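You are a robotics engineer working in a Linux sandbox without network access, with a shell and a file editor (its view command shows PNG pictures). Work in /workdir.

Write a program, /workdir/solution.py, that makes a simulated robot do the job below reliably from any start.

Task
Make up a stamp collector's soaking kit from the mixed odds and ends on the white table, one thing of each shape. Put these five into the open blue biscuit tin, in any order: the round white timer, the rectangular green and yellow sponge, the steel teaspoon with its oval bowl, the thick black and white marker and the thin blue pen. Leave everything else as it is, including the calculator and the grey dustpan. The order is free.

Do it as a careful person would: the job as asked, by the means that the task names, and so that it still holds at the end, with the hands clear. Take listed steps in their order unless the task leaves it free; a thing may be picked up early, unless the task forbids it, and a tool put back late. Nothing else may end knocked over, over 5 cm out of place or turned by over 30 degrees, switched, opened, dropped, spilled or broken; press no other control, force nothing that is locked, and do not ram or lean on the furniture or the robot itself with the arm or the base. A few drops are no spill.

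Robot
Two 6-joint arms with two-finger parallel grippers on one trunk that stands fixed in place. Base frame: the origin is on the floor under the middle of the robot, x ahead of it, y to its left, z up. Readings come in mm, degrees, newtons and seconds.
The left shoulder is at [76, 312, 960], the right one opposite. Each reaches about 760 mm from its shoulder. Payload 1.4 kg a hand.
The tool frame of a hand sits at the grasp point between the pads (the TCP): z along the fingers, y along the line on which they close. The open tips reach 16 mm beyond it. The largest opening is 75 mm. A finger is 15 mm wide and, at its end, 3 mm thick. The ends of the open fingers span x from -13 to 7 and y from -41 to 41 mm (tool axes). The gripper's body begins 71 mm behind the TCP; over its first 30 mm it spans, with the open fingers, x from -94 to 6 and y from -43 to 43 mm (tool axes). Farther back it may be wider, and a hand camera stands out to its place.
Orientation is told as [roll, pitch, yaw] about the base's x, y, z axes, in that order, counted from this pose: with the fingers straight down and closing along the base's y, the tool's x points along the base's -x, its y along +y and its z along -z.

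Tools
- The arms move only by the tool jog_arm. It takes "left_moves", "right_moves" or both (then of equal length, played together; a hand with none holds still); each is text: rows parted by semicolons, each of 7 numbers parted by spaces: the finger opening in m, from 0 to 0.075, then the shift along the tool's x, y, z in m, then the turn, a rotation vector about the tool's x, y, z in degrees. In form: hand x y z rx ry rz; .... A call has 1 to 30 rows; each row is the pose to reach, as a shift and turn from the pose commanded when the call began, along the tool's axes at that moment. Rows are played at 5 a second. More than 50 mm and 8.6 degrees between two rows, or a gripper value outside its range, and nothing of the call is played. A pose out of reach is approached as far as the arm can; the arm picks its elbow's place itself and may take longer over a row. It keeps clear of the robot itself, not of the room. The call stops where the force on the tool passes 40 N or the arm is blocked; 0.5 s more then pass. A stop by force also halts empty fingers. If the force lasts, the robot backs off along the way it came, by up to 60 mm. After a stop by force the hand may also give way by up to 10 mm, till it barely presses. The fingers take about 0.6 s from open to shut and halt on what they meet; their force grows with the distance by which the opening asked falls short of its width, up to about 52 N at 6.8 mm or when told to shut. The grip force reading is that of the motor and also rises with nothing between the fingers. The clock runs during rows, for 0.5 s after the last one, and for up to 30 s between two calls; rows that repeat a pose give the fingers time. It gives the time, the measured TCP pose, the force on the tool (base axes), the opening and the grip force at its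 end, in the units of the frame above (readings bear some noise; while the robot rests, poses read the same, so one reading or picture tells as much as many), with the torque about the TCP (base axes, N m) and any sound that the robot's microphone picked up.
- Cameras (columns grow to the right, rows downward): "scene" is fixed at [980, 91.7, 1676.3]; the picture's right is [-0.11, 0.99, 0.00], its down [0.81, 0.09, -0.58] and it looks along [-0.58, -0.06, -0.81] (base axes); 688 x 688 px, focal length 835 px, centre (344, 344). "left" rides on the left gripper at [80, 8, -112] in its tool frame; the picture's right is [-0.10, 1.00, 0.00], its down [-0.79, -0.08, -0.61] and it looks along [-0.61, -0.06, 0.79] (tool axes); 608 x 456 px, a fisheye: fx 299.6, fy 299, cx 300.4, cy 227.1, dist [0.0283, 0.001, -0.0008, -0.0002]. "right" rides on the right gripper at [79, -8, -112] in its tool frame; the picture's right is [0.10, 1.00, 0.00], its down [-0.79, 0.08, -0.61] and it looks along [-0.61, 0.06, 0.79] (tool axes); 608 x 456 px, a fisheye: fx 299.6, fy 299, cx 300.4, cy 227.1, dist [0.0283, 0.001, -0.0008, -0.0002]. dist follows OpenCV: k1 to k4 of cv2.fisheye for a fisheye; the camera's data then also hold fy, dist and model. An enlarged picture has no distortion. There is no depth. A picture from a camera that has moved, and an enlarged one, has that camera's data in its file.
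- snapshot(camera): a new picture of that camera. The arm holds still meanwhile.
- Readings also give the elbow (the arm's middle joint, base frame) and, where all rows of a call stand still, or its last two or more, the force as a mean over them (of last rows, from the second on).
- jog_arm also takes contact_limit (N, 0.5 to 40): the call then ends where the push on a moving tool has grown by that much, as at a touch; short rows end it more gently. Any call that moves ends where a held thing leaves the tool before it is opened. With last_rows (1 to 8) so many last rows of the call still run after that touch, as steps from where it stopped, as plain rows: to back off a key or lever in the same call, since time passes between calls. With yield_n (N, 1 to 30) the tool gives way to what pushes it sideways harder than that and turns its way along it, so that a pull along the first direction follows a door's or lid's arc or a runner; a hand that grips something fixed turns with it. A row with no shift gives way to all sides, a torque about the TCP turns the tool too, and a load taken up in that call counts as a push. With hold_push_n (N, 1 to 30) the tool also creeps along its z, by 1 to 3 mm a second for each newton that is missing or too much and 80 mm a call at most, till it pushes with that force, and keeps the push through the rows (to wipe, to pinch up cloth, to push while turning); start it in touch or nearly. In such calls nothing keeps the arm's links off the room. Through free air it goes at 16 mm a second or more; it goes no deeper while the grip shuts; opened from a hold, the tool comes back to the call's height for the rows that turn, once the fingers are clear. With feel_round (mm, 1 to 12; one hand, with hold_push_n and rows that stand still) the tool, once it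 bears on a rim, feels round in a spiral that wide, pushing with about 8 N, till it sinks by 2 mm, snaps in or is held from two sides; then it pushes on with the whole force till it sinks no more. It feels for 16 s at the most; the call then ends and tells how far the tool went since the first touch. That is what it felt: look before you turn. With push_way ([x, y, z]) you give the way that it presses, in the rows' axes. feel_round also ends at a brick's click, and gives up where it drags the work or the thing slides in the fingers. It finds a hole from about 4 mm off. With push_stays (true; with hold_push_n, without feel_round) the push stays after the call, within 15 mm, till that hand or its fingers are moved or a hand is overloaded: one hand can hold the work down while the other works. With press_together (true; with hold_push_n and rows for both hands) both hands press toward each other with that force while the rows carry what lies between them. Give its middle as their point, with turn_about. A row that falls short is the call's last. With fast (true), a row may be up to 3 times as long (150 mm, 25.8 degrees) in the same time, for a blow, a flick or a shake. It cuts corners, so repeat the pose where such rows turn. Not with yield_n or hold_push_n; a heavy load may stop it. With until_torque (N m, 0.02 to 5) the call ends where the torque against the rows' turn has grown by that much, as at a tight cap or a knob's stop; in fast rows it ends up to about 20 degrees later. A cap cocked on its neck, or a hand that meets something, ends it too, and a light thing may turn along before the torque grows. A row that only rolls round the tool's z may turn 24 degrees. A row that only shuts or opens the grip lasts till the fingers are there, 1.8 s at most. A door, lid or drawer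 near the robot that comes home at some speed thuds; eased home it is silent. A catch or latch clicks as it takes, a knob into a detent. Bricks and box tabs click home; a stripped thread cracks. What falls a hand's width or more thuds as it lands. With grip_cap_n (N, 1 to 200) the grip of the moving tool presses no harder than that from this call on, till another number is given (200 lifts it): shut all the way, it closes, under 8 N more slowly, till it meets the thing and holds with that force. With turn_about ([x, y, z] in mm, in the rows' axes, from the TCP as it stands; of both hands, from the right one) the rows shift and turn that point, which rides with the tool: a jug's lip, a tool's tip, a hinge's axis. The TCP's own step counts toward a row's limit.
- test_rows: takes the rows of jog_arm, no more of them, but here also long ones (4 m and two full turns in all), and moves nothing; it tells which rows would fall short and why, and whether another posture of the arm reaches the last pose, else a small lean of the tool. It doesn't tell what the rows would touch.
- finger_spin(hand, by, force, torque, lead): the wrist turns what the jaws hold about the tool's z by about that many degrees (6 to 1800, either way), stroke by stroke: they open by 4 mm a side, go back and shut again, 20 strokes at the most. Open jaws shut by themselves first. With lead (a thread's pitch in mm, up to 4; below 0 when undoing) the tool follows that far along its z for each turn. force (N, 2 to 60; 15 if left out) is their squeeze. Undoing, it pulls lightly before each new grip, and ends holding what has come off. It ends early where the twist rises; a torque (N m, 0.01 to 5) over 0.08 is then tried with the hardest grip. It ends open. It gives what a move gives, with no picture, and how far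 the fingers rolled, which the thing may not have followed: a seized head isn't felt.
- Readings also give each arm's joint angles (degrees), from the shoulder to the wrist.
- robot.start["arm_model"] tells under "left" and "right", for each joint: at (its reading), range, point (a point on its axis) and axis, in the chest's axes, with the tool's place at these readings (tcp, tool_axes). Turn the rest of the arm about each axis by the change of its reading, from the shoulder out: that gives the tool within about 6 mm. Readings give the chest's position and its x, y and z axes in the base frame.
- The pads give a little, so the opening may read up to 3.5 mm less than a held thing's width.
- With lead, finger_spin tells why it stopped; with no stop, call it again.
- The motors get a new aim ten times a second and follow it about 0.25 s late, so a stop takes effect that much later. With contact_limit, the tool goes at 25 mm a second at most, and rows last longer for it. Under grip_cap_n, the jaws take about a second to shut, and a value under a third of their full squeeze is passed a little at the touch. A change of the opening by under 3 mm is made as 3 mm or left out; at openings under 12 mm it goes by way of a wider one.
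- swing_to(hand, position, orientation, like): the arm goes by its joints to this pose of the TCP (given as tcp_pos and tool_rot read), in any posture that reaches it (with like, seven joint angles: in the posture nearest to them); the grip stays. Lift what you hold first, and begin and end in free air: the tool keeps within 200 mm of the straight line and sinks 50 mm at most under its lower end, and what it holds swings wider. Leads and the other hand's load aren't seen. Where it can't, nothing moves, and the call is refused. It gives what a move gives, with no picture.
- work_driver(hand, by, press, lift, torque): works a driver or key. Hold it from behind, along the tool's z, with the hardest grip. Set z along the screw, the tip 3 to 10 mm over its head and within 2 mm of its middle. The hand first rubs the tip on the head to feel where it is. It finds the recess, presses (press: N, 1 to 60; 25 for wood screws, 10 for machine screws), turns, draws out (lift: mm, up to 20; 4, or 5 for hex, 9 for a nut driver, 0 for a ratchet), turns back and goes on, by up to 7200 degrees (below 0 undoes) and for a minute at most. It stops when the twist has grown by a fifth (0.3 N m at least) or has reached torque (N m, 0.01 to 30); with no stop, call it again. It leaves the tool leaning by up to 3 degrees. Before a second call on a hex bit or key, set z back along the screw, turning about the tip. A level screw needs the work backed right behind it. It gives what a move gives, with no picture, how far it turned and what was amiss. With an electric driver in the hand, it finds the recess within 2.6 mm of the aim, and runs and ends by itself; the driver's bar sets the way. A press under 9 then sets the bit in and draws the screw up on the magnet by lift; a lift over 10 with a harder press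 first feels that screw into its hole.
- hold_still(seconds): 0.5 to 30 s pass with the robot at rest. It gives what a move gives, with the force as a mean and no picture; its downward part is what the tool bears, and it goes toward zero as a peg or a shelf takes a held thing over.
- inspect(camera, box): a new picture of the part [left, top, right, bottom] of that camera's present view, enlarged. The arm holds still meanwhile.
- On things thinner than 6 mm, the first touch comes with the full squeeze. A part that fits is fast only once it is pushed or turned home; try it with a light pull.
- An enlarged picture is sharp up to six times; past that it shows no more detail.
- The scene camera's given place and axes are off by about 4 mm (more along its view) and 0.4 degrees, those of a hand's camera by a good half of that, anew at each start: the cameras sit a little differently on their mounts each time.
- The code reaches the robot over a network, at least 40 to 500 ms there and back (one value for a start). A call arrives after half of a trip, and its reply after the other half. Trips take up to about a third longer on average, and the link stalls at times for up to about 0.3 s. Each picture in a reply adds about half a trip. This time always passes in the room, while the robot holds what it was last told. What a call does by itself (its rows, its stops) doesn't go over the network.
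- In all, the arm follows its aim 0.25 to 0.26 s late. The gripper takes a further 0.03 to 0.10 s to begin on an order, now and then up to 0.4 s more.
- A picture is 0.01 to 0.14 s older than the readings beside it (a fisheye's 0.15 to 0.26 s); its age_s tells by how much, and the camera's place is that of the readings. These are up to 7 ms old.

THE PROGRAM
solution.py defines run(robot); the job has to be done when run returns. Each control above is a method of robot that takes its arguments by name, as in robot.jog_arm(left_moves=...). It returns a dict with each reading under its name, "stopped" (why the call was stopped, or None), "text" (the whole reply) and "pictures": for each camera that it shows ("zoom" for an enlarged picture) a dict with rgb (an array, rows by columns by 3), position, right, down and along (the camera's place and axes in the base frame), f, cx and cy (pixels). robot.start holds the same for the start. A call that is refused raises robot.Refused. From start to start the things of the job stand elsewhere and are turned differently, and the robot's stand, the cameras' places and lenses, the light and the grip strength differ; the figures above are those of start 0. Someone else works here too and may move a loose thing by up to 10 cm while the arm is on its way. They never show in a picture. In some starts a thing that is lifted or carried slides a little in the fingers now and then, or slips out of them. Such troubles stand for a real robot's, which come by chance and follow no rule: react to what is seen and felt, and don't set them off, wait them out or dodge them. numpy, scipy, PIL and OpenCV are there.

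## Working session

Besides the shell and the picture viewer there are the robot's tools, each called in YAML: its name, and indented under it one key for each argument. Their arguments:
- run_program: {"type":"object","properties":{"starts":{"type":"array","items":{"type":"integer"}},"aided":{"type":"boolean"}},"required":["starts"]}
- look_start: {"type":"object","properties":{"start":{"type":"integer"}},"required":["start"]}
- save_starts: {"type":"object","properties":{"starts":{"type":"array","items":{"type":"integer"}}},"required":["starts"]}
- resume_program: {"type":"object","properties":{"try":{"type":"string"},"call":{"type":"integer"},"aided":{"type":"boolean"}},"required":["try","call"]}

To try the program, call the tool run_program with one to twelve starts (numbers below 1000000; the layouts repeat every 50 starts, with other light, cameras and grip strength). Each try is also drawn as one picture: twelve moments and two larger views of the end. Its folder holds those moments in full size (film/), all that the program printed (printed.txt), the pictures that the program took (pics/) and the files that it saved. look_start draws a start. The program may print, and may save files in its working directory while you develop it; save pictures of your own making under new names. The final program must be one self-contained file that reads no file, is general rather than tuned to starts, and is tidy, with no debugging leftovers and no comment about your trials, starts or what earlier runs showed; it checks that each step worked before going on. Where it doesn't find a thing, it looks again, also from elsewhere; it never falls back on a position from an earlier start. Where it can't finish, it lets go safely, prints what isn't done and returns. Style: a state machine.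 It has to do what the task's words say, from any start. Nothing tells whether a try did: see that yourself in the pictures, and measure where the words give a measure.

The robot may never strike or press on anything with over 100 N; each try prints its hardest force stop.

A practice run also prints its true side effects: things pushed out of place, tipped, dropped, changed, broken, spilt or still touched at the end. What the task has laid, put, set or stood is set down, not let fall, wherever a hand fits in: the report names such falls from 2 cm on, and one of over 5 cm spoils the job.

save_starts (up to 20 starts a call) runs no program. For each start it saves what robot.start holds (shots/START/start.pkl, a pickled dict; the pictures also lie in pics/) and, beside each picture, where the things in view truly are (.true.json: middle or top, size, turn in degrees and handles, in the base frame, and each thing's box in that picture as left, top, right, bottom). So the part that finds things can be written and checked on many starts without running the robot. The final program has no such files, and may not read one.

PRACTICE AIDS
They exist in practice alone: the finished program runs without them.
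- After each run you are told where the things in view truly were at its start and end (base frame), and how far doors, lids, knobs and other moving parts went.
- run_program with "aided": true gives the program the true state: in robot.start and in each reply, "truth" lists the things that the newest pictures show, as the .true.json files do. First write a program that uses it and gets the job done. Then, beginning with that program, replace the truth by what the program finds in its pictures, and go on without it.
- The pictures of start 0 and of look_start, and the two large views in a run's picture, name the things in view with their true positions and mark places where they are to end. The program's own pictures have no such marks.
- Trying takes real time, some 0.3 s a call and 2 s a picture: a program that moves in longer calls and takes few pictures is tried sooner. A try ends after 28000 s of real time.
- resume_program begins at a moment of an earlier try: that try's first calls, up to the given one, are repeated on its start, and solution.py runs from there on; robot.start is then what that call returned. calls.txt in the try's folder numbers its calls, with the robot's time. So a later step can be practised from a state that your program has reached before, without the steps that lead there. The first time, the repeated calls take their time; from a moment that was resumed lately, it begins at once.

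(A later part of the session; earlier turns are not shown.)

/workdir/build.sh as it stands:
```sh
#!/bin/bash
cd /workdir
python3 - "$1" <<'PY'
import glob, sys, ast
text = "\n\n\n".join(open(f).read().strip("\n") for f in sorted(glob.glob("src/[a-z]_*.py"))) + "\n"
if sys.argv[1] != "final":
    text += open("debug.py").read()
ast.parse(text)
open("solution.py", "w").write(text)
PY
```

View /workdir/pics/m.png

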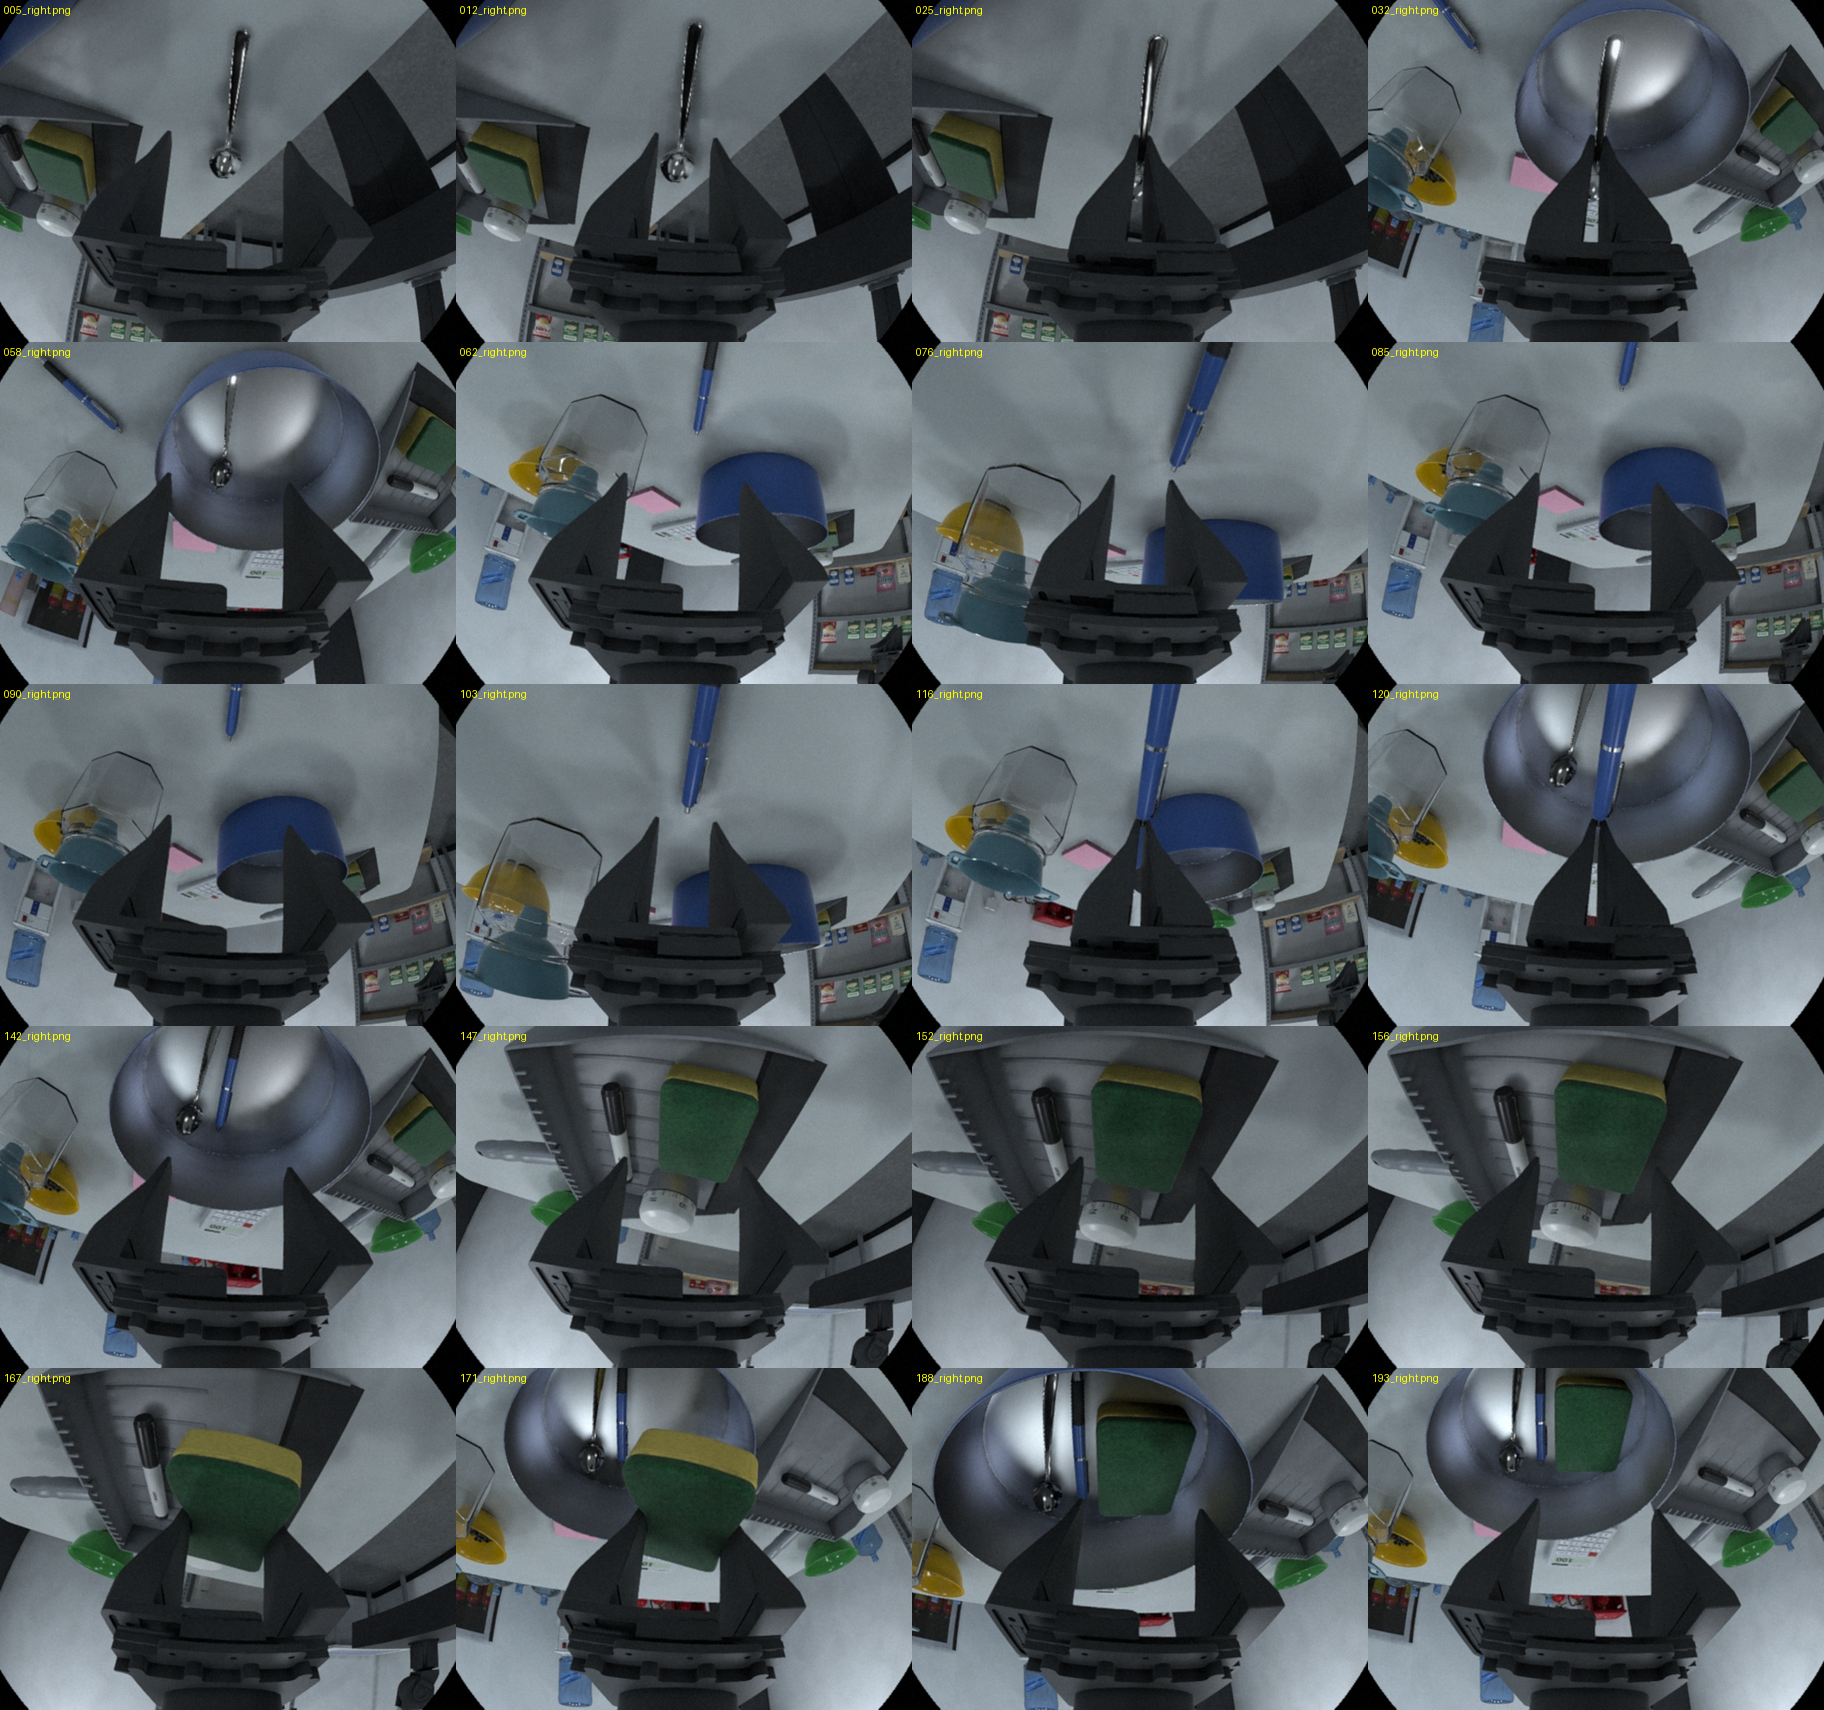

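View /workdir/pics/ends.png

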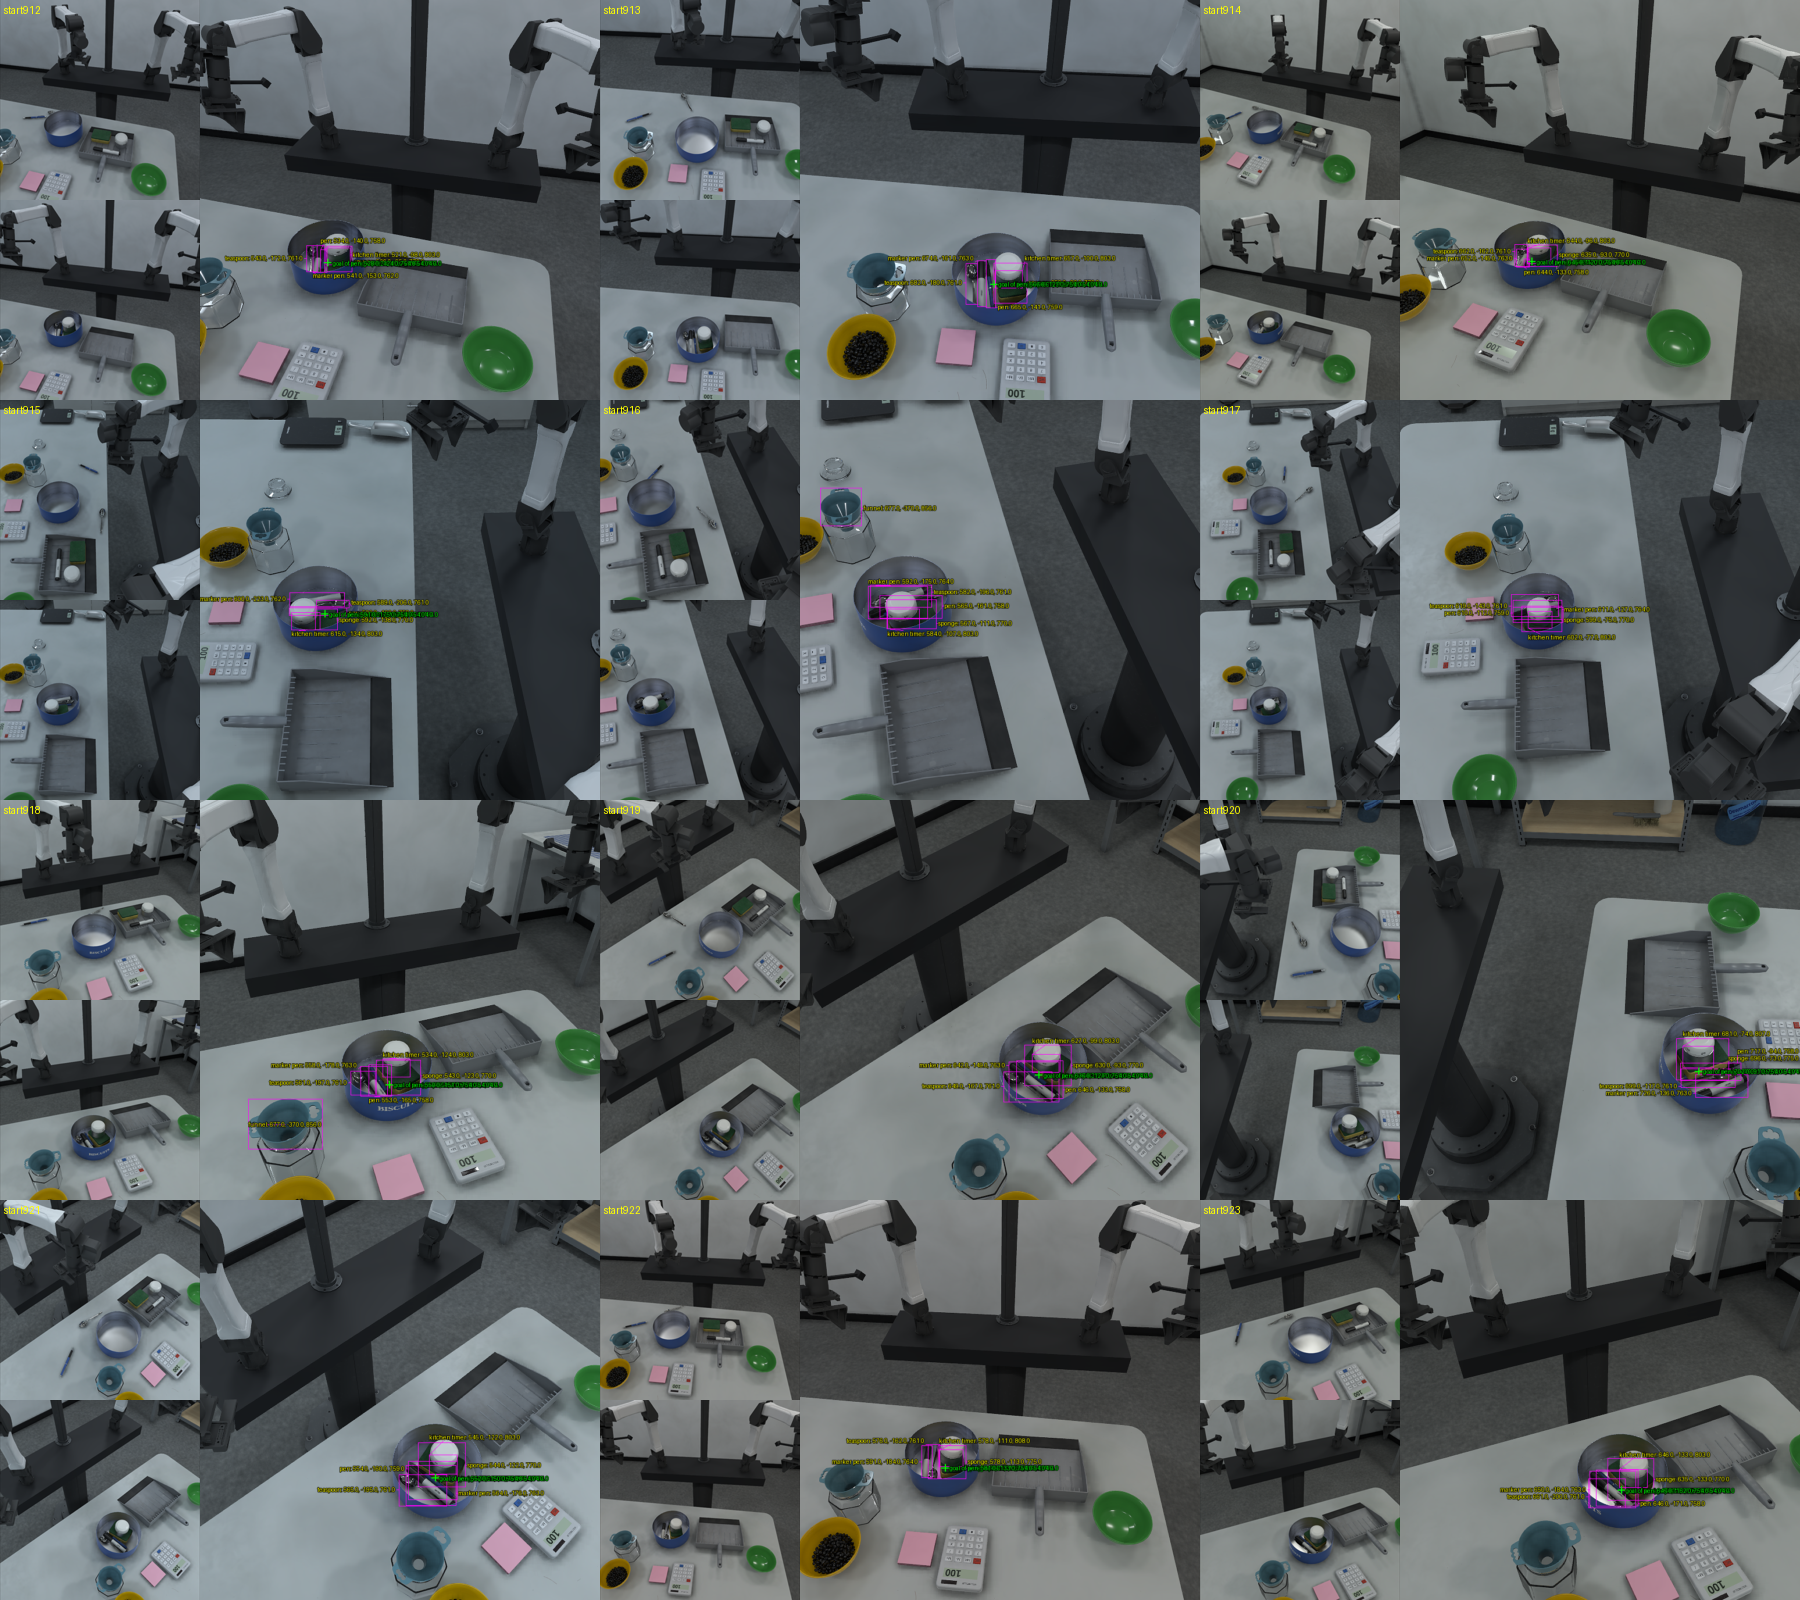

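```bash
cd /workdir && ./build.sh && cat src/c_vision.py
```

```text
# ---------------------------------------------------------------- seeing

SHADED_CUES = ("light", "grey", "mouth", "finger")  # parts that may be lighter or darker than what is behind them
BLACK_CUES = ("dark", "glossy")


def disc(radius):
    """A round mask for growing and shrinking regions."""
    span = np.arange(-int(radius), int(radius) + 1)
    return (np.hypot(span[:, None], span) <= int(radius) + 0.5).astype(np.uint8)


class View:
    """A picture, the pose of its camera, and maps of how well each pixel suits each colour cue."""

    def __init__(self, picture, white=None):
        self.picture = picture
        u, _, vt = np.linalg.svd(np.c_[picture["right"], picture["down"], picture["along"]])
        self.camera = pose(u @ vt, picture["position"])
        rgb = cv2.GaussianBlur(picture["rgb"].astype(np.float32), (0, 0), 0.7)
        level = rgb.sum(2)
        self.open = cv2.erode((cv2.blur(level, (5, 5)) > 24).astype(np.float32), np.ones((5, 5)))
        self.white = np.median(rgb[level > np.percentile(level, 65)], axis=0) if white is None else white
        self.rgb = rgb / self.white
        tones = np.log((self.rgb + 0.06) / 1.06)
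        self.light = tones.mean(2)
        self.cues = self.colour_cues(*cv2.split(tones), self.light)

    @property
    def eye(self):
        return self.camera[:3, 3]

    def seen_from(self, camera):
        """The same picture for another camera pose, with a mask of its own."""
        other = copy(self)
        other.camera, other.open = camera, self.open.copy()
        return other

    def colour_cues(self, red, green, blue, light):
        """For each cue, the maps that tell the inside of a part from what lies around it."""
        plain = ramp(np.maximum(abs(blue - green), abs(red - green)), 0.4, 0.2)
        pixel = self.pixel_size(np.r_[self.eye[:2], TABLE])
        contrast = cv2.morphologyEx(light, cv2.MORPH_GRADIENT, disc(1))
        busy = cv2.morphologyEx(ramp(contrast, 0.11, 0.24), cv2.MORPH_CLOSE, disc(np.clip(3.5 / pixel, 1, 15)))
        steel = cv2.erode(busy, disc(1))
        blueness = ramp(np.minimum(blue - green, (blue - red) / 2), 0.1, 0.36)
        tray = 2 * ramp(light, -0.1, -0.7)
        inside = {
            "blue": blueness,
            "green": ramp(green - np.maximum(red, blue), 0.05, 0.3),
            "yellow": ramp(np.minimum(red, green) - blue, 0.15, 0.55),
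            "teal": ramp(np.minimum(green, blue) - red, 0.15, 0.45) * ramp(blue - green, 0.35, 0.22),
            "dark": ramp(light, -0.75, -1.25) * plain,
            "glossy": ramp(light, -0.35, -0.75) * plain,  # black that shines grey when seen at a slant
            "tray": tray * plain * ramp(light, -2.4, -2.0),
            "steel": steel,
            "light": ramp(light, -0.6, -0.3) * plain,
            "grey": ramp(light, -0.25, -0.5) * plain,
            "mouth": 1 - blueness,
            "finger": ramp(light, -0.7, -1.2),
            "table": ramp(light, -0.42, -0.3) * plain * (1 - busy),
        }
        outside = {**inside, **dict.fromkeys(SHADED_CUES, red), **dict.fromkeys(BLACK_CUES, light), "tray": tray,
                   "steel": np.maximum(steel, 1 - ramp(light, -0.85, -0.65) * plain)}
        return {cue: (inside[cue], outside[cue]) for cue in inside}

    def pixel_size(self, point):
        return np.linalg.norm(point - self.eye) / self.picture["f"]

    def project(self, points):
        p = self.picture
        q = (points - self.eye) @ self.camera[:3, :3]
        if p.get("model") == "fisheye":
            radius = np.hypot(q[..., 0], q[..., 1]) + 1e-9
            angle = np.minimum(np.arctan2(radius, q[..., 2]), 1.6)
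            scale = angle * (1 + sum(k * angle ** (2 * i + 2) for i, k in enumerate(p["dist"]))) / radius
        else:
            scale = 1 / np.maximum(q[..., 2], 1e-3)
        return np.stack([p["cx"] - 0.5 + p["f"] * scale * q[..., 0],
                         p["cy"] - 0.5 + p.get("fy", p["f"]) * scale * q[..., 1]], -1).astype(np.float32)

    def box_around(self, points):
        """A square of the picture that shows points with a margin."""
        pixels, size = self.project(points), np.array(self.open.shape[::-1])
        side = np.clip(1.5 * np.ptp(pixels, axis=0).max(), size.max() / 5, size.min())
        corner = np.clip((pixels.min(0) + pixels.max(0) - side) / 2, 0, size - side)
        return [int(value) for value in (*corner, *(corner + side))]

    def cover(self, points, margin):
        """The pixels that a convex body takes up."""
        hull = cv2.convexHull(np.clip(self.project(points), -5000, 5000).astype(np.int32))
        mask = cv2.fillConvexPoly(np.zeros_like(self.open), hull, 1.0)
        return cv2.polylines(mask, [hull], True, 1.0, 2 * margin)

    def shows(self, points, at):
        """The share of a thing's points that nothing masks."""
        return self.read(self.open, self.project(apply(at, points))[None]).mean()

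    def block(self, points, margin=3):
        self.open *= 1 - self.cover(points, margin)

    @staticmethod
    def read(image, pixels):
        return cv2.remap(image, pixels, None, cv2.INTER_LINEAR)


Outline = namedtuple("Outline", "part points normals")


class Sighting(namedtuple("Sighting", "pose rows gaps match shown")):
    """A fitted pose, its linearised edge gaps, how well its outline matches and how much of that is in view."""

    @property
    def merit(self):
        return self.match * min(self.shown, 0.5 + 0.3 * self.shown)

    def beats(self, level):
        """Whether the match passes a level, which rises when little of the outline is in view."""
        return self.shown > 0.22 and self.match > level + max(0.5 - self.shown, 0.0)


def edge_strength(cue, own, other, inner, outer):
    """How much the step from the inner to the outer samples of a cue's two maps looks like a part's border."""
    if cue in SHADED_CUES:
        step = abs(other[inner] - other[outer])
        return own[inner] * step / (step + 0.08)
    if cue in BLACK_CUES:
        return own[inner] * ramp(other[outer] - other[inner], 0.05, 0.4)
    return np.clip(own[inner] - other[outer], 0, 1)


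def outlines(shape, at, eye, spacing):
    """Points on the visible border of each part, with outward normals square to the line of sight."""
    clouds = [apply(at, part.points) for part in shape.parts]
    ahead = unit(np.vstack(clouds).mean(0) - eye)
    across = unit(np.cross(ahead, [0.31, 0.83, 0.47]))
    axes = np.c_[across, np.cross(ahead, across), ahead]
    depth = np.linalg.norm(clouds[0].mean(0) - eye)

    def flatten(points):
        q = (points - eye) @ axes
        return (depth * q[:, :2] / np.maximum(q[:, 2:], 1.0)).astype(np.float32)

    order = np.argsort([np.linalg.norm(cloud.mean(0) - eye) for cloud in clouds])
    found, nearer = [], []
    for i in order:
        flat = flatten(clouds[i])
        loop = cv2.convexHull(flat, returnPoints=False).ravel()
        corners = clouds[i][np.r_[loop, loop[0]]]
        run = np.r_[0, np.cumsum(np.linalg.norm(np.diff(flat[np.r_[loop, loop[0]]], axis=0), axis=1))]
        count = int(np.clip(run[-1] / spacing, 8, 300 / spacing))
        along = (np.arange(count) + 0.5) * run[-1] / count
        points = np.stack([np.interp(along, run, corners[:, k]) for k in range(3)], 1)
        side = np.searchsorted(run, along) - 1
        normals = unit(np.cross(corners[side + 1] - corners[side], points - eye))
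        normals *= np.sign(np.sum(normals * (points - clouds[i].mean(0))))
        keep = np.ones(count, bool)
        for hull in nearer:
            keep &= [cv2.pointPolygonTest(hull, tuple(p), True) < 0 for p in flatten(points - 1.5 * normals).tolist()]
        nearer.append(flat[loop])
        if keep.sum() >= 3:
            part = shape.parts[i]._replace(weight=shape.parts[i].weight * min(2 * keep.mean(), 1.0))
            found.append(Outline(part, points[keep], normals[keep]))
    return found


def candidates(view, shape, area, base, yaws):
    """The level poses on a surface at height base whose outline suits the picture, the best first."""
    cell = max(2.0, shape.size[1] / 45)
    pad = int(1.3 * shape.size[0] / 2 / cell + shape.size[2] / cell) + 6
    height = base + shape.parts[0].points[:, 2].mean()
    tiles = np.ceil((area[1] - area[0]) / np.clip(4000 * cell / shape.size[2], 130, 400)).astype(int)
    extent = (area[1] - area[0]) / tiles
    nx, ny = np.ceil(extent / cell).astype(int)
    found = []
    for corner in area[0] + grid(range(tiles[0]), range(tiles[1])) * extent:
        middle = corner + extent / 2
        spots = corner + cell * grid(range(-pad, nx + pad), range(-pad, ny + pad))
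        pixels = view.project(np.c_[spots, np.full(len(spots), height)]).reshape(nx + 2 * pad, ny + 2 * pad, 2)
        seen = view.read(view.open, pixels) > 0.99
        if not seen.any():
            continue
        maps = {part.cue: [np.where(seen, view.read(image, pixels), np.nan) for image in view.cues[part.cue]]
                for part in shape.parts}

        def windows(points):
            rays = points - view.eye
            spot = view.eye[:2] + rays[:, :2] * (height - view.eye[2]) / rays[:, 2:]
            cells = np.clip(np.round((spot - middle) / cell).astype(int) + pad, 0, 2 * pad)
            return [np.s_[i:i + nx, j:j + ny] for i, j in cells]

        best, best_yaw = np.zeros((nx, ny), np.float32), np.zeros((nx, ny))
        for yaw in yaws:
            score, weights = np.zeros((nx, ny), np.float32), 0.0
            for part, points, normals in outlines(shape, flat_pose(*middle, base, yaw), view.eye, 9.0):
                inset = min(2.5 * cell, 0.35 * np.ptp(part.points[:, 1]))
                total = np.zeros((nx, ny), np.float32)
                for i, o in zip(windows(points - inset * normals), windows(points + 2.2 * cell * normals)):
                    total += np.fmax(edge_strength(part.cue, *maps[part.cue], i, o), 0)
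                score += part.weight * np.sqrt(total / len(points))
                weights += part.weight
            score /= weights
            best_yaw[score > best] = yaw
            best = np.maximum(best, score)
        peaks = np.argwhere((best == cv2.dilate(best, np.ones((11, 11)))) & (best > 0.35))
        found += [(best[i, j], flat_pose(*(corner + cell * np.array([i, j])), base, best_yaw[i, j])) for i, j in peaks]
    return [at for _, at in sorted(found, key=lambda item: -item[0])]


def sharpness(view, spots, normals, span):
    """How clearly the light changes across rows of spots, and not along the border that they cross."""
    along = np.cross(normals, unit(spots[:, 0] - view.eye))
    across, lengthwise = (abs(view.read(view.light, view.project(spots + span * way[:, None]))
                              - view.read(view.light, view.project(spots - span * way[:, None])))
                          for way in (normals, along))
    return ramp(across - 1.5 * lengthwise, 0.01, 0.09)


def edges(view, outline, reach):
    """For each outline point: how far outward the border lies, how clear it is, and whether it is in view."""
    part, points, normals = outline
    step = max(0.5 * view.pixel_size(points.mean(0)), 0.35)
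    half = int(np.ceil(reach / step)) + 5
    offsets = step * np.arange(-half, half + 1)
    spots = points[:, None] + offsets[:, None] * normals[:, None]
    pixels = view.project(spots)
    own, other, rgb, seen = (view.read(image, pixels) for image in (*view.cues[part.cue], view.rgb, view.open))
    strength = edge_strength(part.cue, own, other, np.s_[:, :-6], np.s_[:, 6:])
    if part.cue == "steel":  # it mirrors what is around it, so its sharp border tells more than its inside
        strength = 0.25 * strength + 0.55 * sharpness(view, spots[:, 3:-3], normals, 2 * step)
    strength *= np.minimum(seen[:, :-6], seen[:, 6:]) > 0.99
    slope = np.linalg.norm(rgb[:, 4:-2] - rgb[:, 2:-4], axis=2)
    offsets = offsets[3:-3]
    peak = np.argmax(strength * np.exp(-0.3 * (offsets / reach) ** 2), 1)
    slope *= abs(offsets - offsets[peak, None]) < 4.5 * step
    crest = np.maximum(slope - 0.7 * slope.max(1, keepdims=True), 0) + 1e-12
    return (crest @ offsets / crest.sum(1), strength[np.arange(len(points)), peak],
            seen[:, half - 3:half + 4].min(1) > 0.99)


def fit(view, shape, guess, spread):
    """Moves a pose until the shape's outline lies on the picture's edges; spread is the prior of its twist."""
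    at = guess
    pixel = view.pixel_size(guess[:3, 3])
    noise = max(0.6 * pixel, 0.5)
    for reach in (16.0, 12.0)[:int(shape.size[1] // 90)] + (9.0, 7.0, 5.0, 4.0, 3.0, 2.5, 2.5):
        rows, gaps, match, weights, shown = [], [], 0.0, 1e-9, []
        for outline in outlines(shape, at, view.eye, 3.0):
            part, points, normals = outline
            gap, strength, seen = edges(view, outline, max(min(reach, 0.6 * np.ptp(part.points[:, 1])), 1.5 * pixel))
            trust = ramp(strength, 0.2, 0.55) * seen
            root = np.sqrt(part.weight * trust / (1 + (gap / max(reach / 2.5, noise)) ** 2))
            rows.append(root[:, None] * np.c_[np.radians(np.cross(points - at[:3, 3], normals)), normals])
            gaps.append(root * gap)
            on_edge = trust * ramp(abs(gap), 2 * noise + 1, noise + 0.5)
            match += part.weight * np.sqrt(on_edge.mean() * seen.mean())
            weights += part.weight * seen.mean()
            shown += list(seen)
        if not rows:
            return Sighting(at, np.zeros((0, 6)), np.zeros(0), 0.0, 0.0)
        rows, gaps = np.vstack(rows) / (2.5 * noise), np.concatenate(gaps) / (2.5 * noise)
        prior = np.diag(1 / np.square(spread))
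        move = np.linalg.solve(rows.T @ rows + prior, rows.T @ gaps + prior @ twist_between(at, guess))
        at = nudged(at, move)
    return Sighting(at, rows, gaps - rows @ move, (match / weights) ** 2, float(np.mean(shown)))
```

run_program:
  starts: [916,900,915]
  aided: true

```text
start 916: the program ran to its end; ended at 411 s after 301 calls; force stops 0; side effects: none; picture: runs/069_start916/film.png
truly, at the start (base frame, mm): kitchen timer middle [523.0, 180.0, 771.0], turned -90.0 degrees; biscuit tin top [577.0, -142.0, 754.0], turned 96.0 degrees; sponge middle [506.0, 75.0, 770.0]; marker pen middle [583.0, 120.0, 763.0], turned -90.0 degrees; teaspoon middle [368.0, -42.0, 757.0], turned 110.0 degrees; pen middle [543.0, -352.0, 755.0], turned -134.0 degrees; biscuit tin middle [577.0, -142.0, 792.0], turned 96.0 degrees; dial middle [523.0, 180.0, 802.0], turned to 0.0 degrees (shut 0.0, open 355.0)
truly, at the end (base frame, mm): kitchen timer middle [569.0, -114.0, 803.0], turned -120.0 degrees; sponge middle [568.0, -113.0, 770.0]; marker pen middle [591.0, -172.0, 764.0], turned 23.0 degrees; teaspoon middle [588.0, -191.0, 761.0], turned 15.0 degrees; pen middle [582.0, -155.0, 758.0], turned -160.0 degrees; funnel middle [677.0, -370.0, 856.0], turned -90.0 degrees
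truly, parts that move: dial turns from 0 (shut) to 355 (open) degrees: 0 at the start, 0 to 0 on the way, 0 at the end
aim, pen: it isn't seen as it was from above
All five things are in the tin.

start 900: the program ran to its end; ended at 467 s after 324 calls; force stops 0; side effects: sponge was let fall 2 cm into its place; picture: runs/069_start900/film.png
truly, at the start (base frame, mm): kitchen timer middle [510.0, 280.0, 771.0], turned -90.0 degrees; biscuit tin top [603.0, -73.0, 754.0], turned -7.0 degrees; sponge middle [493.0, 175.0, 770.0]; marker pen middle [570.0, 220.0, 763.0], turned -90.0 degrees; teaspoon middle [418.0, -23.0, 757.0], turned -89.0 degrees; pen middle [396.0, -262.0, 755.0], turned -35.0 degrees; dial middle [510.0, 280.0, 802.0], turned to 0.0 degrees (shut 0.0, open 355.0); biscuit tin middle [603.0, -73.0, 792.0], turned -7.0 degrees
truly, at the end (base frame, mm): kitchen timer middle [605.0, -53.0, 803.0], turned -90.0 degrees; biscuit tin top [611.0, -78.0, 754.0], turned -6.0 degrees; sponge middle [602.0, -50.0, 770.0]; marker pen middle [625.0, -102.0, 764.0], turned 20.0 degrees; teaspoon middle [628.0, -121.0, 761.0], turned -155.0 degrees; pen middle [614.0, -93.0, 758.0], turned 20.0 degrees
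truly, parts that move: dial turns from 0 (shut) to 355 (open) degrees: 0 at the start, 0 to 0 on the way, 0 at the end
All five things are in the tin.

start 915: the program ran to its end; ended at 342 s after 296 calls; force stops 0; side effects: none; picture: runs/069_start915/film.png
truly, at the start (base frame, mm): kitchen timer middle [512.0, 180.0, 771.0], turned -90.0 degrees; biscuit tin top [591.0, -186.0, 754.0], turned -84.0 degrees; sponge middle [495.0, 75.0, 770.0]; marker pen middle [572.0, 120.0, 763.0], turned -90.0 degrees; teaspoon middle [387.0, -96.0, 757.0], turned -96.0 degrees; pen middle [450.0, -460.0, 755.0], turned -35.0 degrees; biscuit tin middle [591.0, -186.0, 792.0], turned -84.0 degrees; dial middle [512.0, 180.0, 802.0], turned to 0.0 degrees (shut 0.0, open 355.0)
truly, at the end (base frame, mm): kitchen timer middle [590.0, -153.0, 803.0], turned -126.0 degrees; biscuit tin top [591.0, -180.0, 754.0], turned -84.0 degrees; sponge middle [588.0, -152.0, 770.0]; marker pen middle [605.0, -230.0, 764.0], turned -165.0 degrees; teaspoon middle [595.0, -214.0, 761.0], turned -171.0 degrees; pen middle [594.0, -199.0, 758.0], turned 8.0 degrees
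truly, parts that move: dial turns from 0 (shut) to 355 (open) degrees: 0 at the start, 0 to 0 on the way, 0 at the end
All five things are in the tin.
```

```bash
cd /workdir && cp final_067.py solution.py; sed -n 1,75p runs/069_start916/out.txt | cut -c1-260; python3 - <<'EOF'
from PIL import Image
fs=['runs/069_start916/look%03d.jpg'%i for i in range(7,15)]
M=Image.new('RGB',(456*4,342*2))
for i,f in enumerate(fs):
    M.paste(Image.open(f).resize((456,342),Image.LANCZOS),(456*(i%4),342*(i//4)))
M.save('pics/m.png')
EOF
```

```text
[0] SURVEY teaspoon
   reloc jar with funnel [ 681. -390.  750.] was None 0.66/1.0 
   reloc biscuit tin [ 580. -154.  751.] was None 0.84/1.0 
   reloc sponge [508.  64. 751.] was None 0.99/1.0 
   reloc timer [526. 170. 751.] was None 0.92/0.9 
   reloc marker [588. 109. 750.] was None 0.98/1.0 
   reloc pen [ 549. -364.  750.] was None 0.93/0.8 
   reloc dustpan [586. 108. 748.] was None 0.72/1.0 
   look#0 scene +jar 0.67/1.0 +bisc0.84/1.0 +spon0.99/1.0 +time0.92/0.9 +mark0.98/1.0 +pen0.93/0.8 +dust0.72/1.0 err [ 0.1 -0.   0.   0.  -0.2 -2.7] 
   reloc teaspoon [366. -43. 750.] was None 0.82/1.0 
   look#1 right +bisc0.83/0.8 +spon0.99/0.3 +time0.99/0.6 +pen0.94/0.4 +dust0.88/0.3 +teas0.82/1.0 err [-2.4  3.7  2.4 -0.9 -4.4 -0. ] 
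   look#2 left +spon0.93/0.9 +time0.98/0.4 -mark0.97/0.1 +dust0.97/0.3 -teas0.49/1.0 err [-1.6 -0.7 -0.1 -0.7 -3.2 -2.3] 
[0] CHOOSE teaspoon
   grip teaspoon right cost 0.4 TIN xyz [367. -45. 767.] post [ 5. 15. 70.] slack 146 bank 0 open 34 standoff 0
[0] APPROACH teaspoon
   travel miss [-0.1  0.3  0.  -1.8 -1.2 -0.1] goal post [ 39. 387.  14.  10.  17.  67.] slack 146 now [ 39. 388.  15.  10.  17.  67.] J [38.7, 32.5, 0.0, 103.8, 33.5, 73.1, -67.4]
   look#3 right +spon0.73/0.9 +time0.99/0.4 +mark0.81/0.7 -dust0.49/0.3 +teas0.86/1.0 err [ -2.4   3.6   2.1  -1.4 -10.1  -3. ] TRUE tin [577.0, -142.0, 792.0]
[4] AIM teaspoon
   lower 1/0 4/4 3/4 1/2 2/2 -> left -0.4 lat(tool) [-0.5  0.8  0.2] rot [-0.  -0.1 -0.1] F [2.1, 0.4, 1.8] at [365. -45. 789.]
   look#4 right +spon0.68/1.0 +time0.96/0.7 -mark0.57/0.4 +dust0.78/0.4 +teas0.82/1.0 err [ -2.3   3.6   2.3  -1.9 -10.7  -3.2] TRUE tin [577.0, -142.0, 792.0]
[11] GRIP teaspoon
   lower 10/9 3/5 5/4 3/4 0/4 0/4 -> left 0.8 lat(tool) [-0.2  0.3  0.1] rot [-0.2  0.1  0.2] F [1.8, -1.7, 8.4] at [366. -45. 767.]
   fingers 0.0 -> 5.3 force 31.5 moved [-2.2 -0.9 -0.2]
[18] LIFT teaspoon
   held [ 0.1 -2.9  0.3 -0.4  0.2  0.7] match 0.98 shown 0.50 n 9 gap 5.0
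   look#5 right +spon0.72/1.0 +time0.97/0.7 +mark0.82/0.6 +dust0.74/0.4 err [ -2.2   3.5   2.3  -1.8 -10.4  -4.8] TRUE tin [577.0, -142.0, 792.0]
[22] CARRY teaspoon
   travel miss [ 0.3  0.3  0.2  7.7  2.1 -1.7] goal post [ 13. 529.  97.  17.   3.   1.] slack -4 now [ 13. 521.  99.  17.   2.   1.] J [12.9, 60.8, 0.0, 33.8, 68.6, 87.9, -1.0]
   held [ 0.1 -0.9  0.4 -1.2 -0.2  0.6] match 0.94 shown 0.50 n 9 gap 5.0
   look#6 right +bisc0.65/0.8 +spon0.92/1.0 +time0.92/0.6 +mark0.74/1.0 +pen0.64/0.5 +dust0.68/0.7 err [ -2.6   4.1   2.4 -10.1  -3.4  -6.1] TRUE tin [577.0, -142.0, 792.0]
   place cost 2.6 fall 0 [ -6. -38.   0.] xyz [ 573. -186.  772.] post [12.  1.  4.] slack 18
[28] SET_DOWN teaspoon
   lower 4/0 10/16 15/16 18/16 25/16 18/15 5/8 -3/6 4/7 5/5 5/4 3/4 3/4 1/4 0/4 -> left -3.0 lat(tool) [-1.2  0.3  0.3] rot [ 0.1 -0.6  0. ] F [-4.7, -1.6, 2.3] at [ 574. -185.  769.]
   fingers 18 -> 18.2 force 0.1 moved [0.  0.9 0.3]
[44] VERIFY teaspoon
   fingers 75.0 -> 74.9 force 0.1 moved [ 0.5 -0.6  0.8]
   look#7 right +bisc0.47/0.9 +spon0.92/1.0 +time0.96/0.7 +mark0.67/1.0 +pen0.71/0.6 +dust0.75/0.5 +teas0.98/0.9 err [ -2.7   3.9   2.1 -10.8  -4.3  -5. ] TRUE tin [577.0, -143.0, 792.0]
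[49] CHOOSE teaspoon
   grip pen right cost 0.5 TIN xyz [ 536. -359.  767.] post [20. 21. 54.] slack 115 bank -4 open 34 standoff 0
[49] APPROACH pen
   travel miss [ 0.3 -0.3  0.2 -4.7  1.5  0.8] goal post [-11. 442.  86.  24.  23.  51.] slack 91 now [-11. 447.  86.  24.  22.  51.] J [-11.2, 35.3, 0.0, 82.7, 37.9, 67.5, -51.4]
   look#8 right +bisc0.80/0.7 -spon0.35/0.4 +time0.97/0.3 +pen1.00/0.9 +dust0.89/0.3 err [-2.5  2.6  1.8 -7.7  2.2 -6.6] TRUE tin [577.0, -143.0, 792.0]
[52] AIM pen
   lower 8/16 14/16 17/16 15/16 14/13 5/7 6/5 5/4 -0/2 3/2 -> left -1.1 lat(tool) [-0.2  0.4  0.1] rot [ 0.2 -0.2 -0.1] F [-4.0, 0.9, 1.6] at [ 533. -356.  785.]
   reloc pen [ 508. -296.  749.] was [ 537. -354.  750.] 0.88/0.9 
   look#9 right +bisc0.69/0.4 -spon0.44/0.3 +pen0.88/0.9 err [-2.6  2.5  1.6 -6.5  1.1 -5.4] TRUE tin [577.0, -143.0, 792.0]
!! aim, pen: it isn't seen as it was from above
[64] RECOVER pen
   fingers 34 -> 34.3 force 0.1 moved [ 0.6 -0.3  0. ]
   fingers 44.3 -> 44.2 force 0.1 moved [-0.5  0.  -0.7]
   fingers 75.0 -> 74.9 force 0.1 moved [ 0.1 -0.3  0.4]
   reloc pen [ 506. -301.  750.] was [ 536. -354.  750.] 0.93/1.0 
   look#10 right +bisc0.81/0.8 -spon0.38/0.5 +time0.92/0.3 +pen0.93/1.0 +dust0.89/0.3 err [-2.5  2.6  1.8 -6.6  0.8 -5.9] TRUE tin [577.0, -143.0, 792.0]
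[71] CHOOSE pen
   grip pen right cost 0.2 TIN xyz [ 504. -303.  767.] post [15. 16. 45.] slack 124 bank 0 open 34 standoff 0
[71] APPROACH pen
   travel miss [ 0.2 -0.1  0.3  0.   1.   1.7] goal post [ -3. 427.  36.  18.  18.  44.] slack 113 now [ -3. 428.  34.  18.  18.  44.] J [-3.5, 36.4, 0.0, 92.8, 32.7, 72.0, -43.8]
   look#11 right +bisc0.75/0.5 +pen0.89/1.0 err [-2.5  2.8  1.7 -6.9 -1.2 -4.4] TRUE tin [577.0, -143.0, 792.0]
[75] AIM pen
   lower 13/14 8/8 5/5 6/4 1/2 -> left 0.7 lat(tool) [-1.3  0.2  0.5] rot [-0.1 -0.3 -0.1] F [-1.3, 0.0, 1.5] at [ 504. -301.  786.]
   look#12 right +spon0.43/0.5 +time0.75/0.3 +pen0.93/1.0 err [-2.5  2.9  0.9 -9.5 -2.1 -4.2] TRUE tin [577.0, -143.0, 792.0]
[82] GRIP pen
   lower 8/8 4/5 5/4 2/4 1/4 -> left 1.1 lat(tool) [-0.3 -0.6  0.1] rot [ 0.1 -0.   0. ] F [-0.3, -0.6, 5.4] at [ 502. -302.  768.]
   fingers 0.0 -> 8.9 force 34.7 moved [0.9 0.9 0.1]
[88] LIFT pen
   held [-0.  -0.1 -0.2  0.3 -0.1  0.5] match 0.81 shown 0.59 n 9 gap 8.9
   look#13 right +bisc0.76/0.3 +spon0.45/0.5 +time0.86/0.3 err [-2.5  2.6  1.5 -9.3  0.1 -5.2] TRUE tin [577.0, -143.0, 792.0]
[92] CARRY pen
   travel miss [-0.1  0.   0.4 -0.8  0.2 -2.2] goal post [ 14. 512.  94.  25.   3.   0.] slack 23 now [ 14. 512.  96.  25.   3.  -0.] J [14.0, 52.6, 0.0, 50.6, 52.2, 87.2, 0.1]
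   held [-0.   1.8 -0.2  0.9  0.1  0.6] match 0.91 shown 0.61 n 9 gap 8.9
   look#14 right +bisc0.94/0.5 +spon0.90/0.9 +time0.90/0.4 +mark0.82/0.9 +dust0.67/0.6 +teas0.92/0.8 err [ -3.    3.7   1.6 -10.3  -2.7  -7.2] TRUE tin [577.0, -143.0, 792.0]
   place cost 0.8 fall 0 [  2. -18.   0.] xyz [ 574. -162.  772.] post [24.  1.  2.] slack 59
[97] SET_DOWN pen
   lower 30/16 12/16 14/16 1/16 19/16 11/12 7/7 5/4 6/4 0/4 1/4 -> left -1.4 lat(tool) [-1.6 -1.1  0.7] rot [ 0.1 -0.3  0.1] F [5.3, 1.7, 4.0] at [ 576. -162.  771.]
   fingers 23 -> 22.8 force 0.0 moved [2.4 1.  0.7]
```

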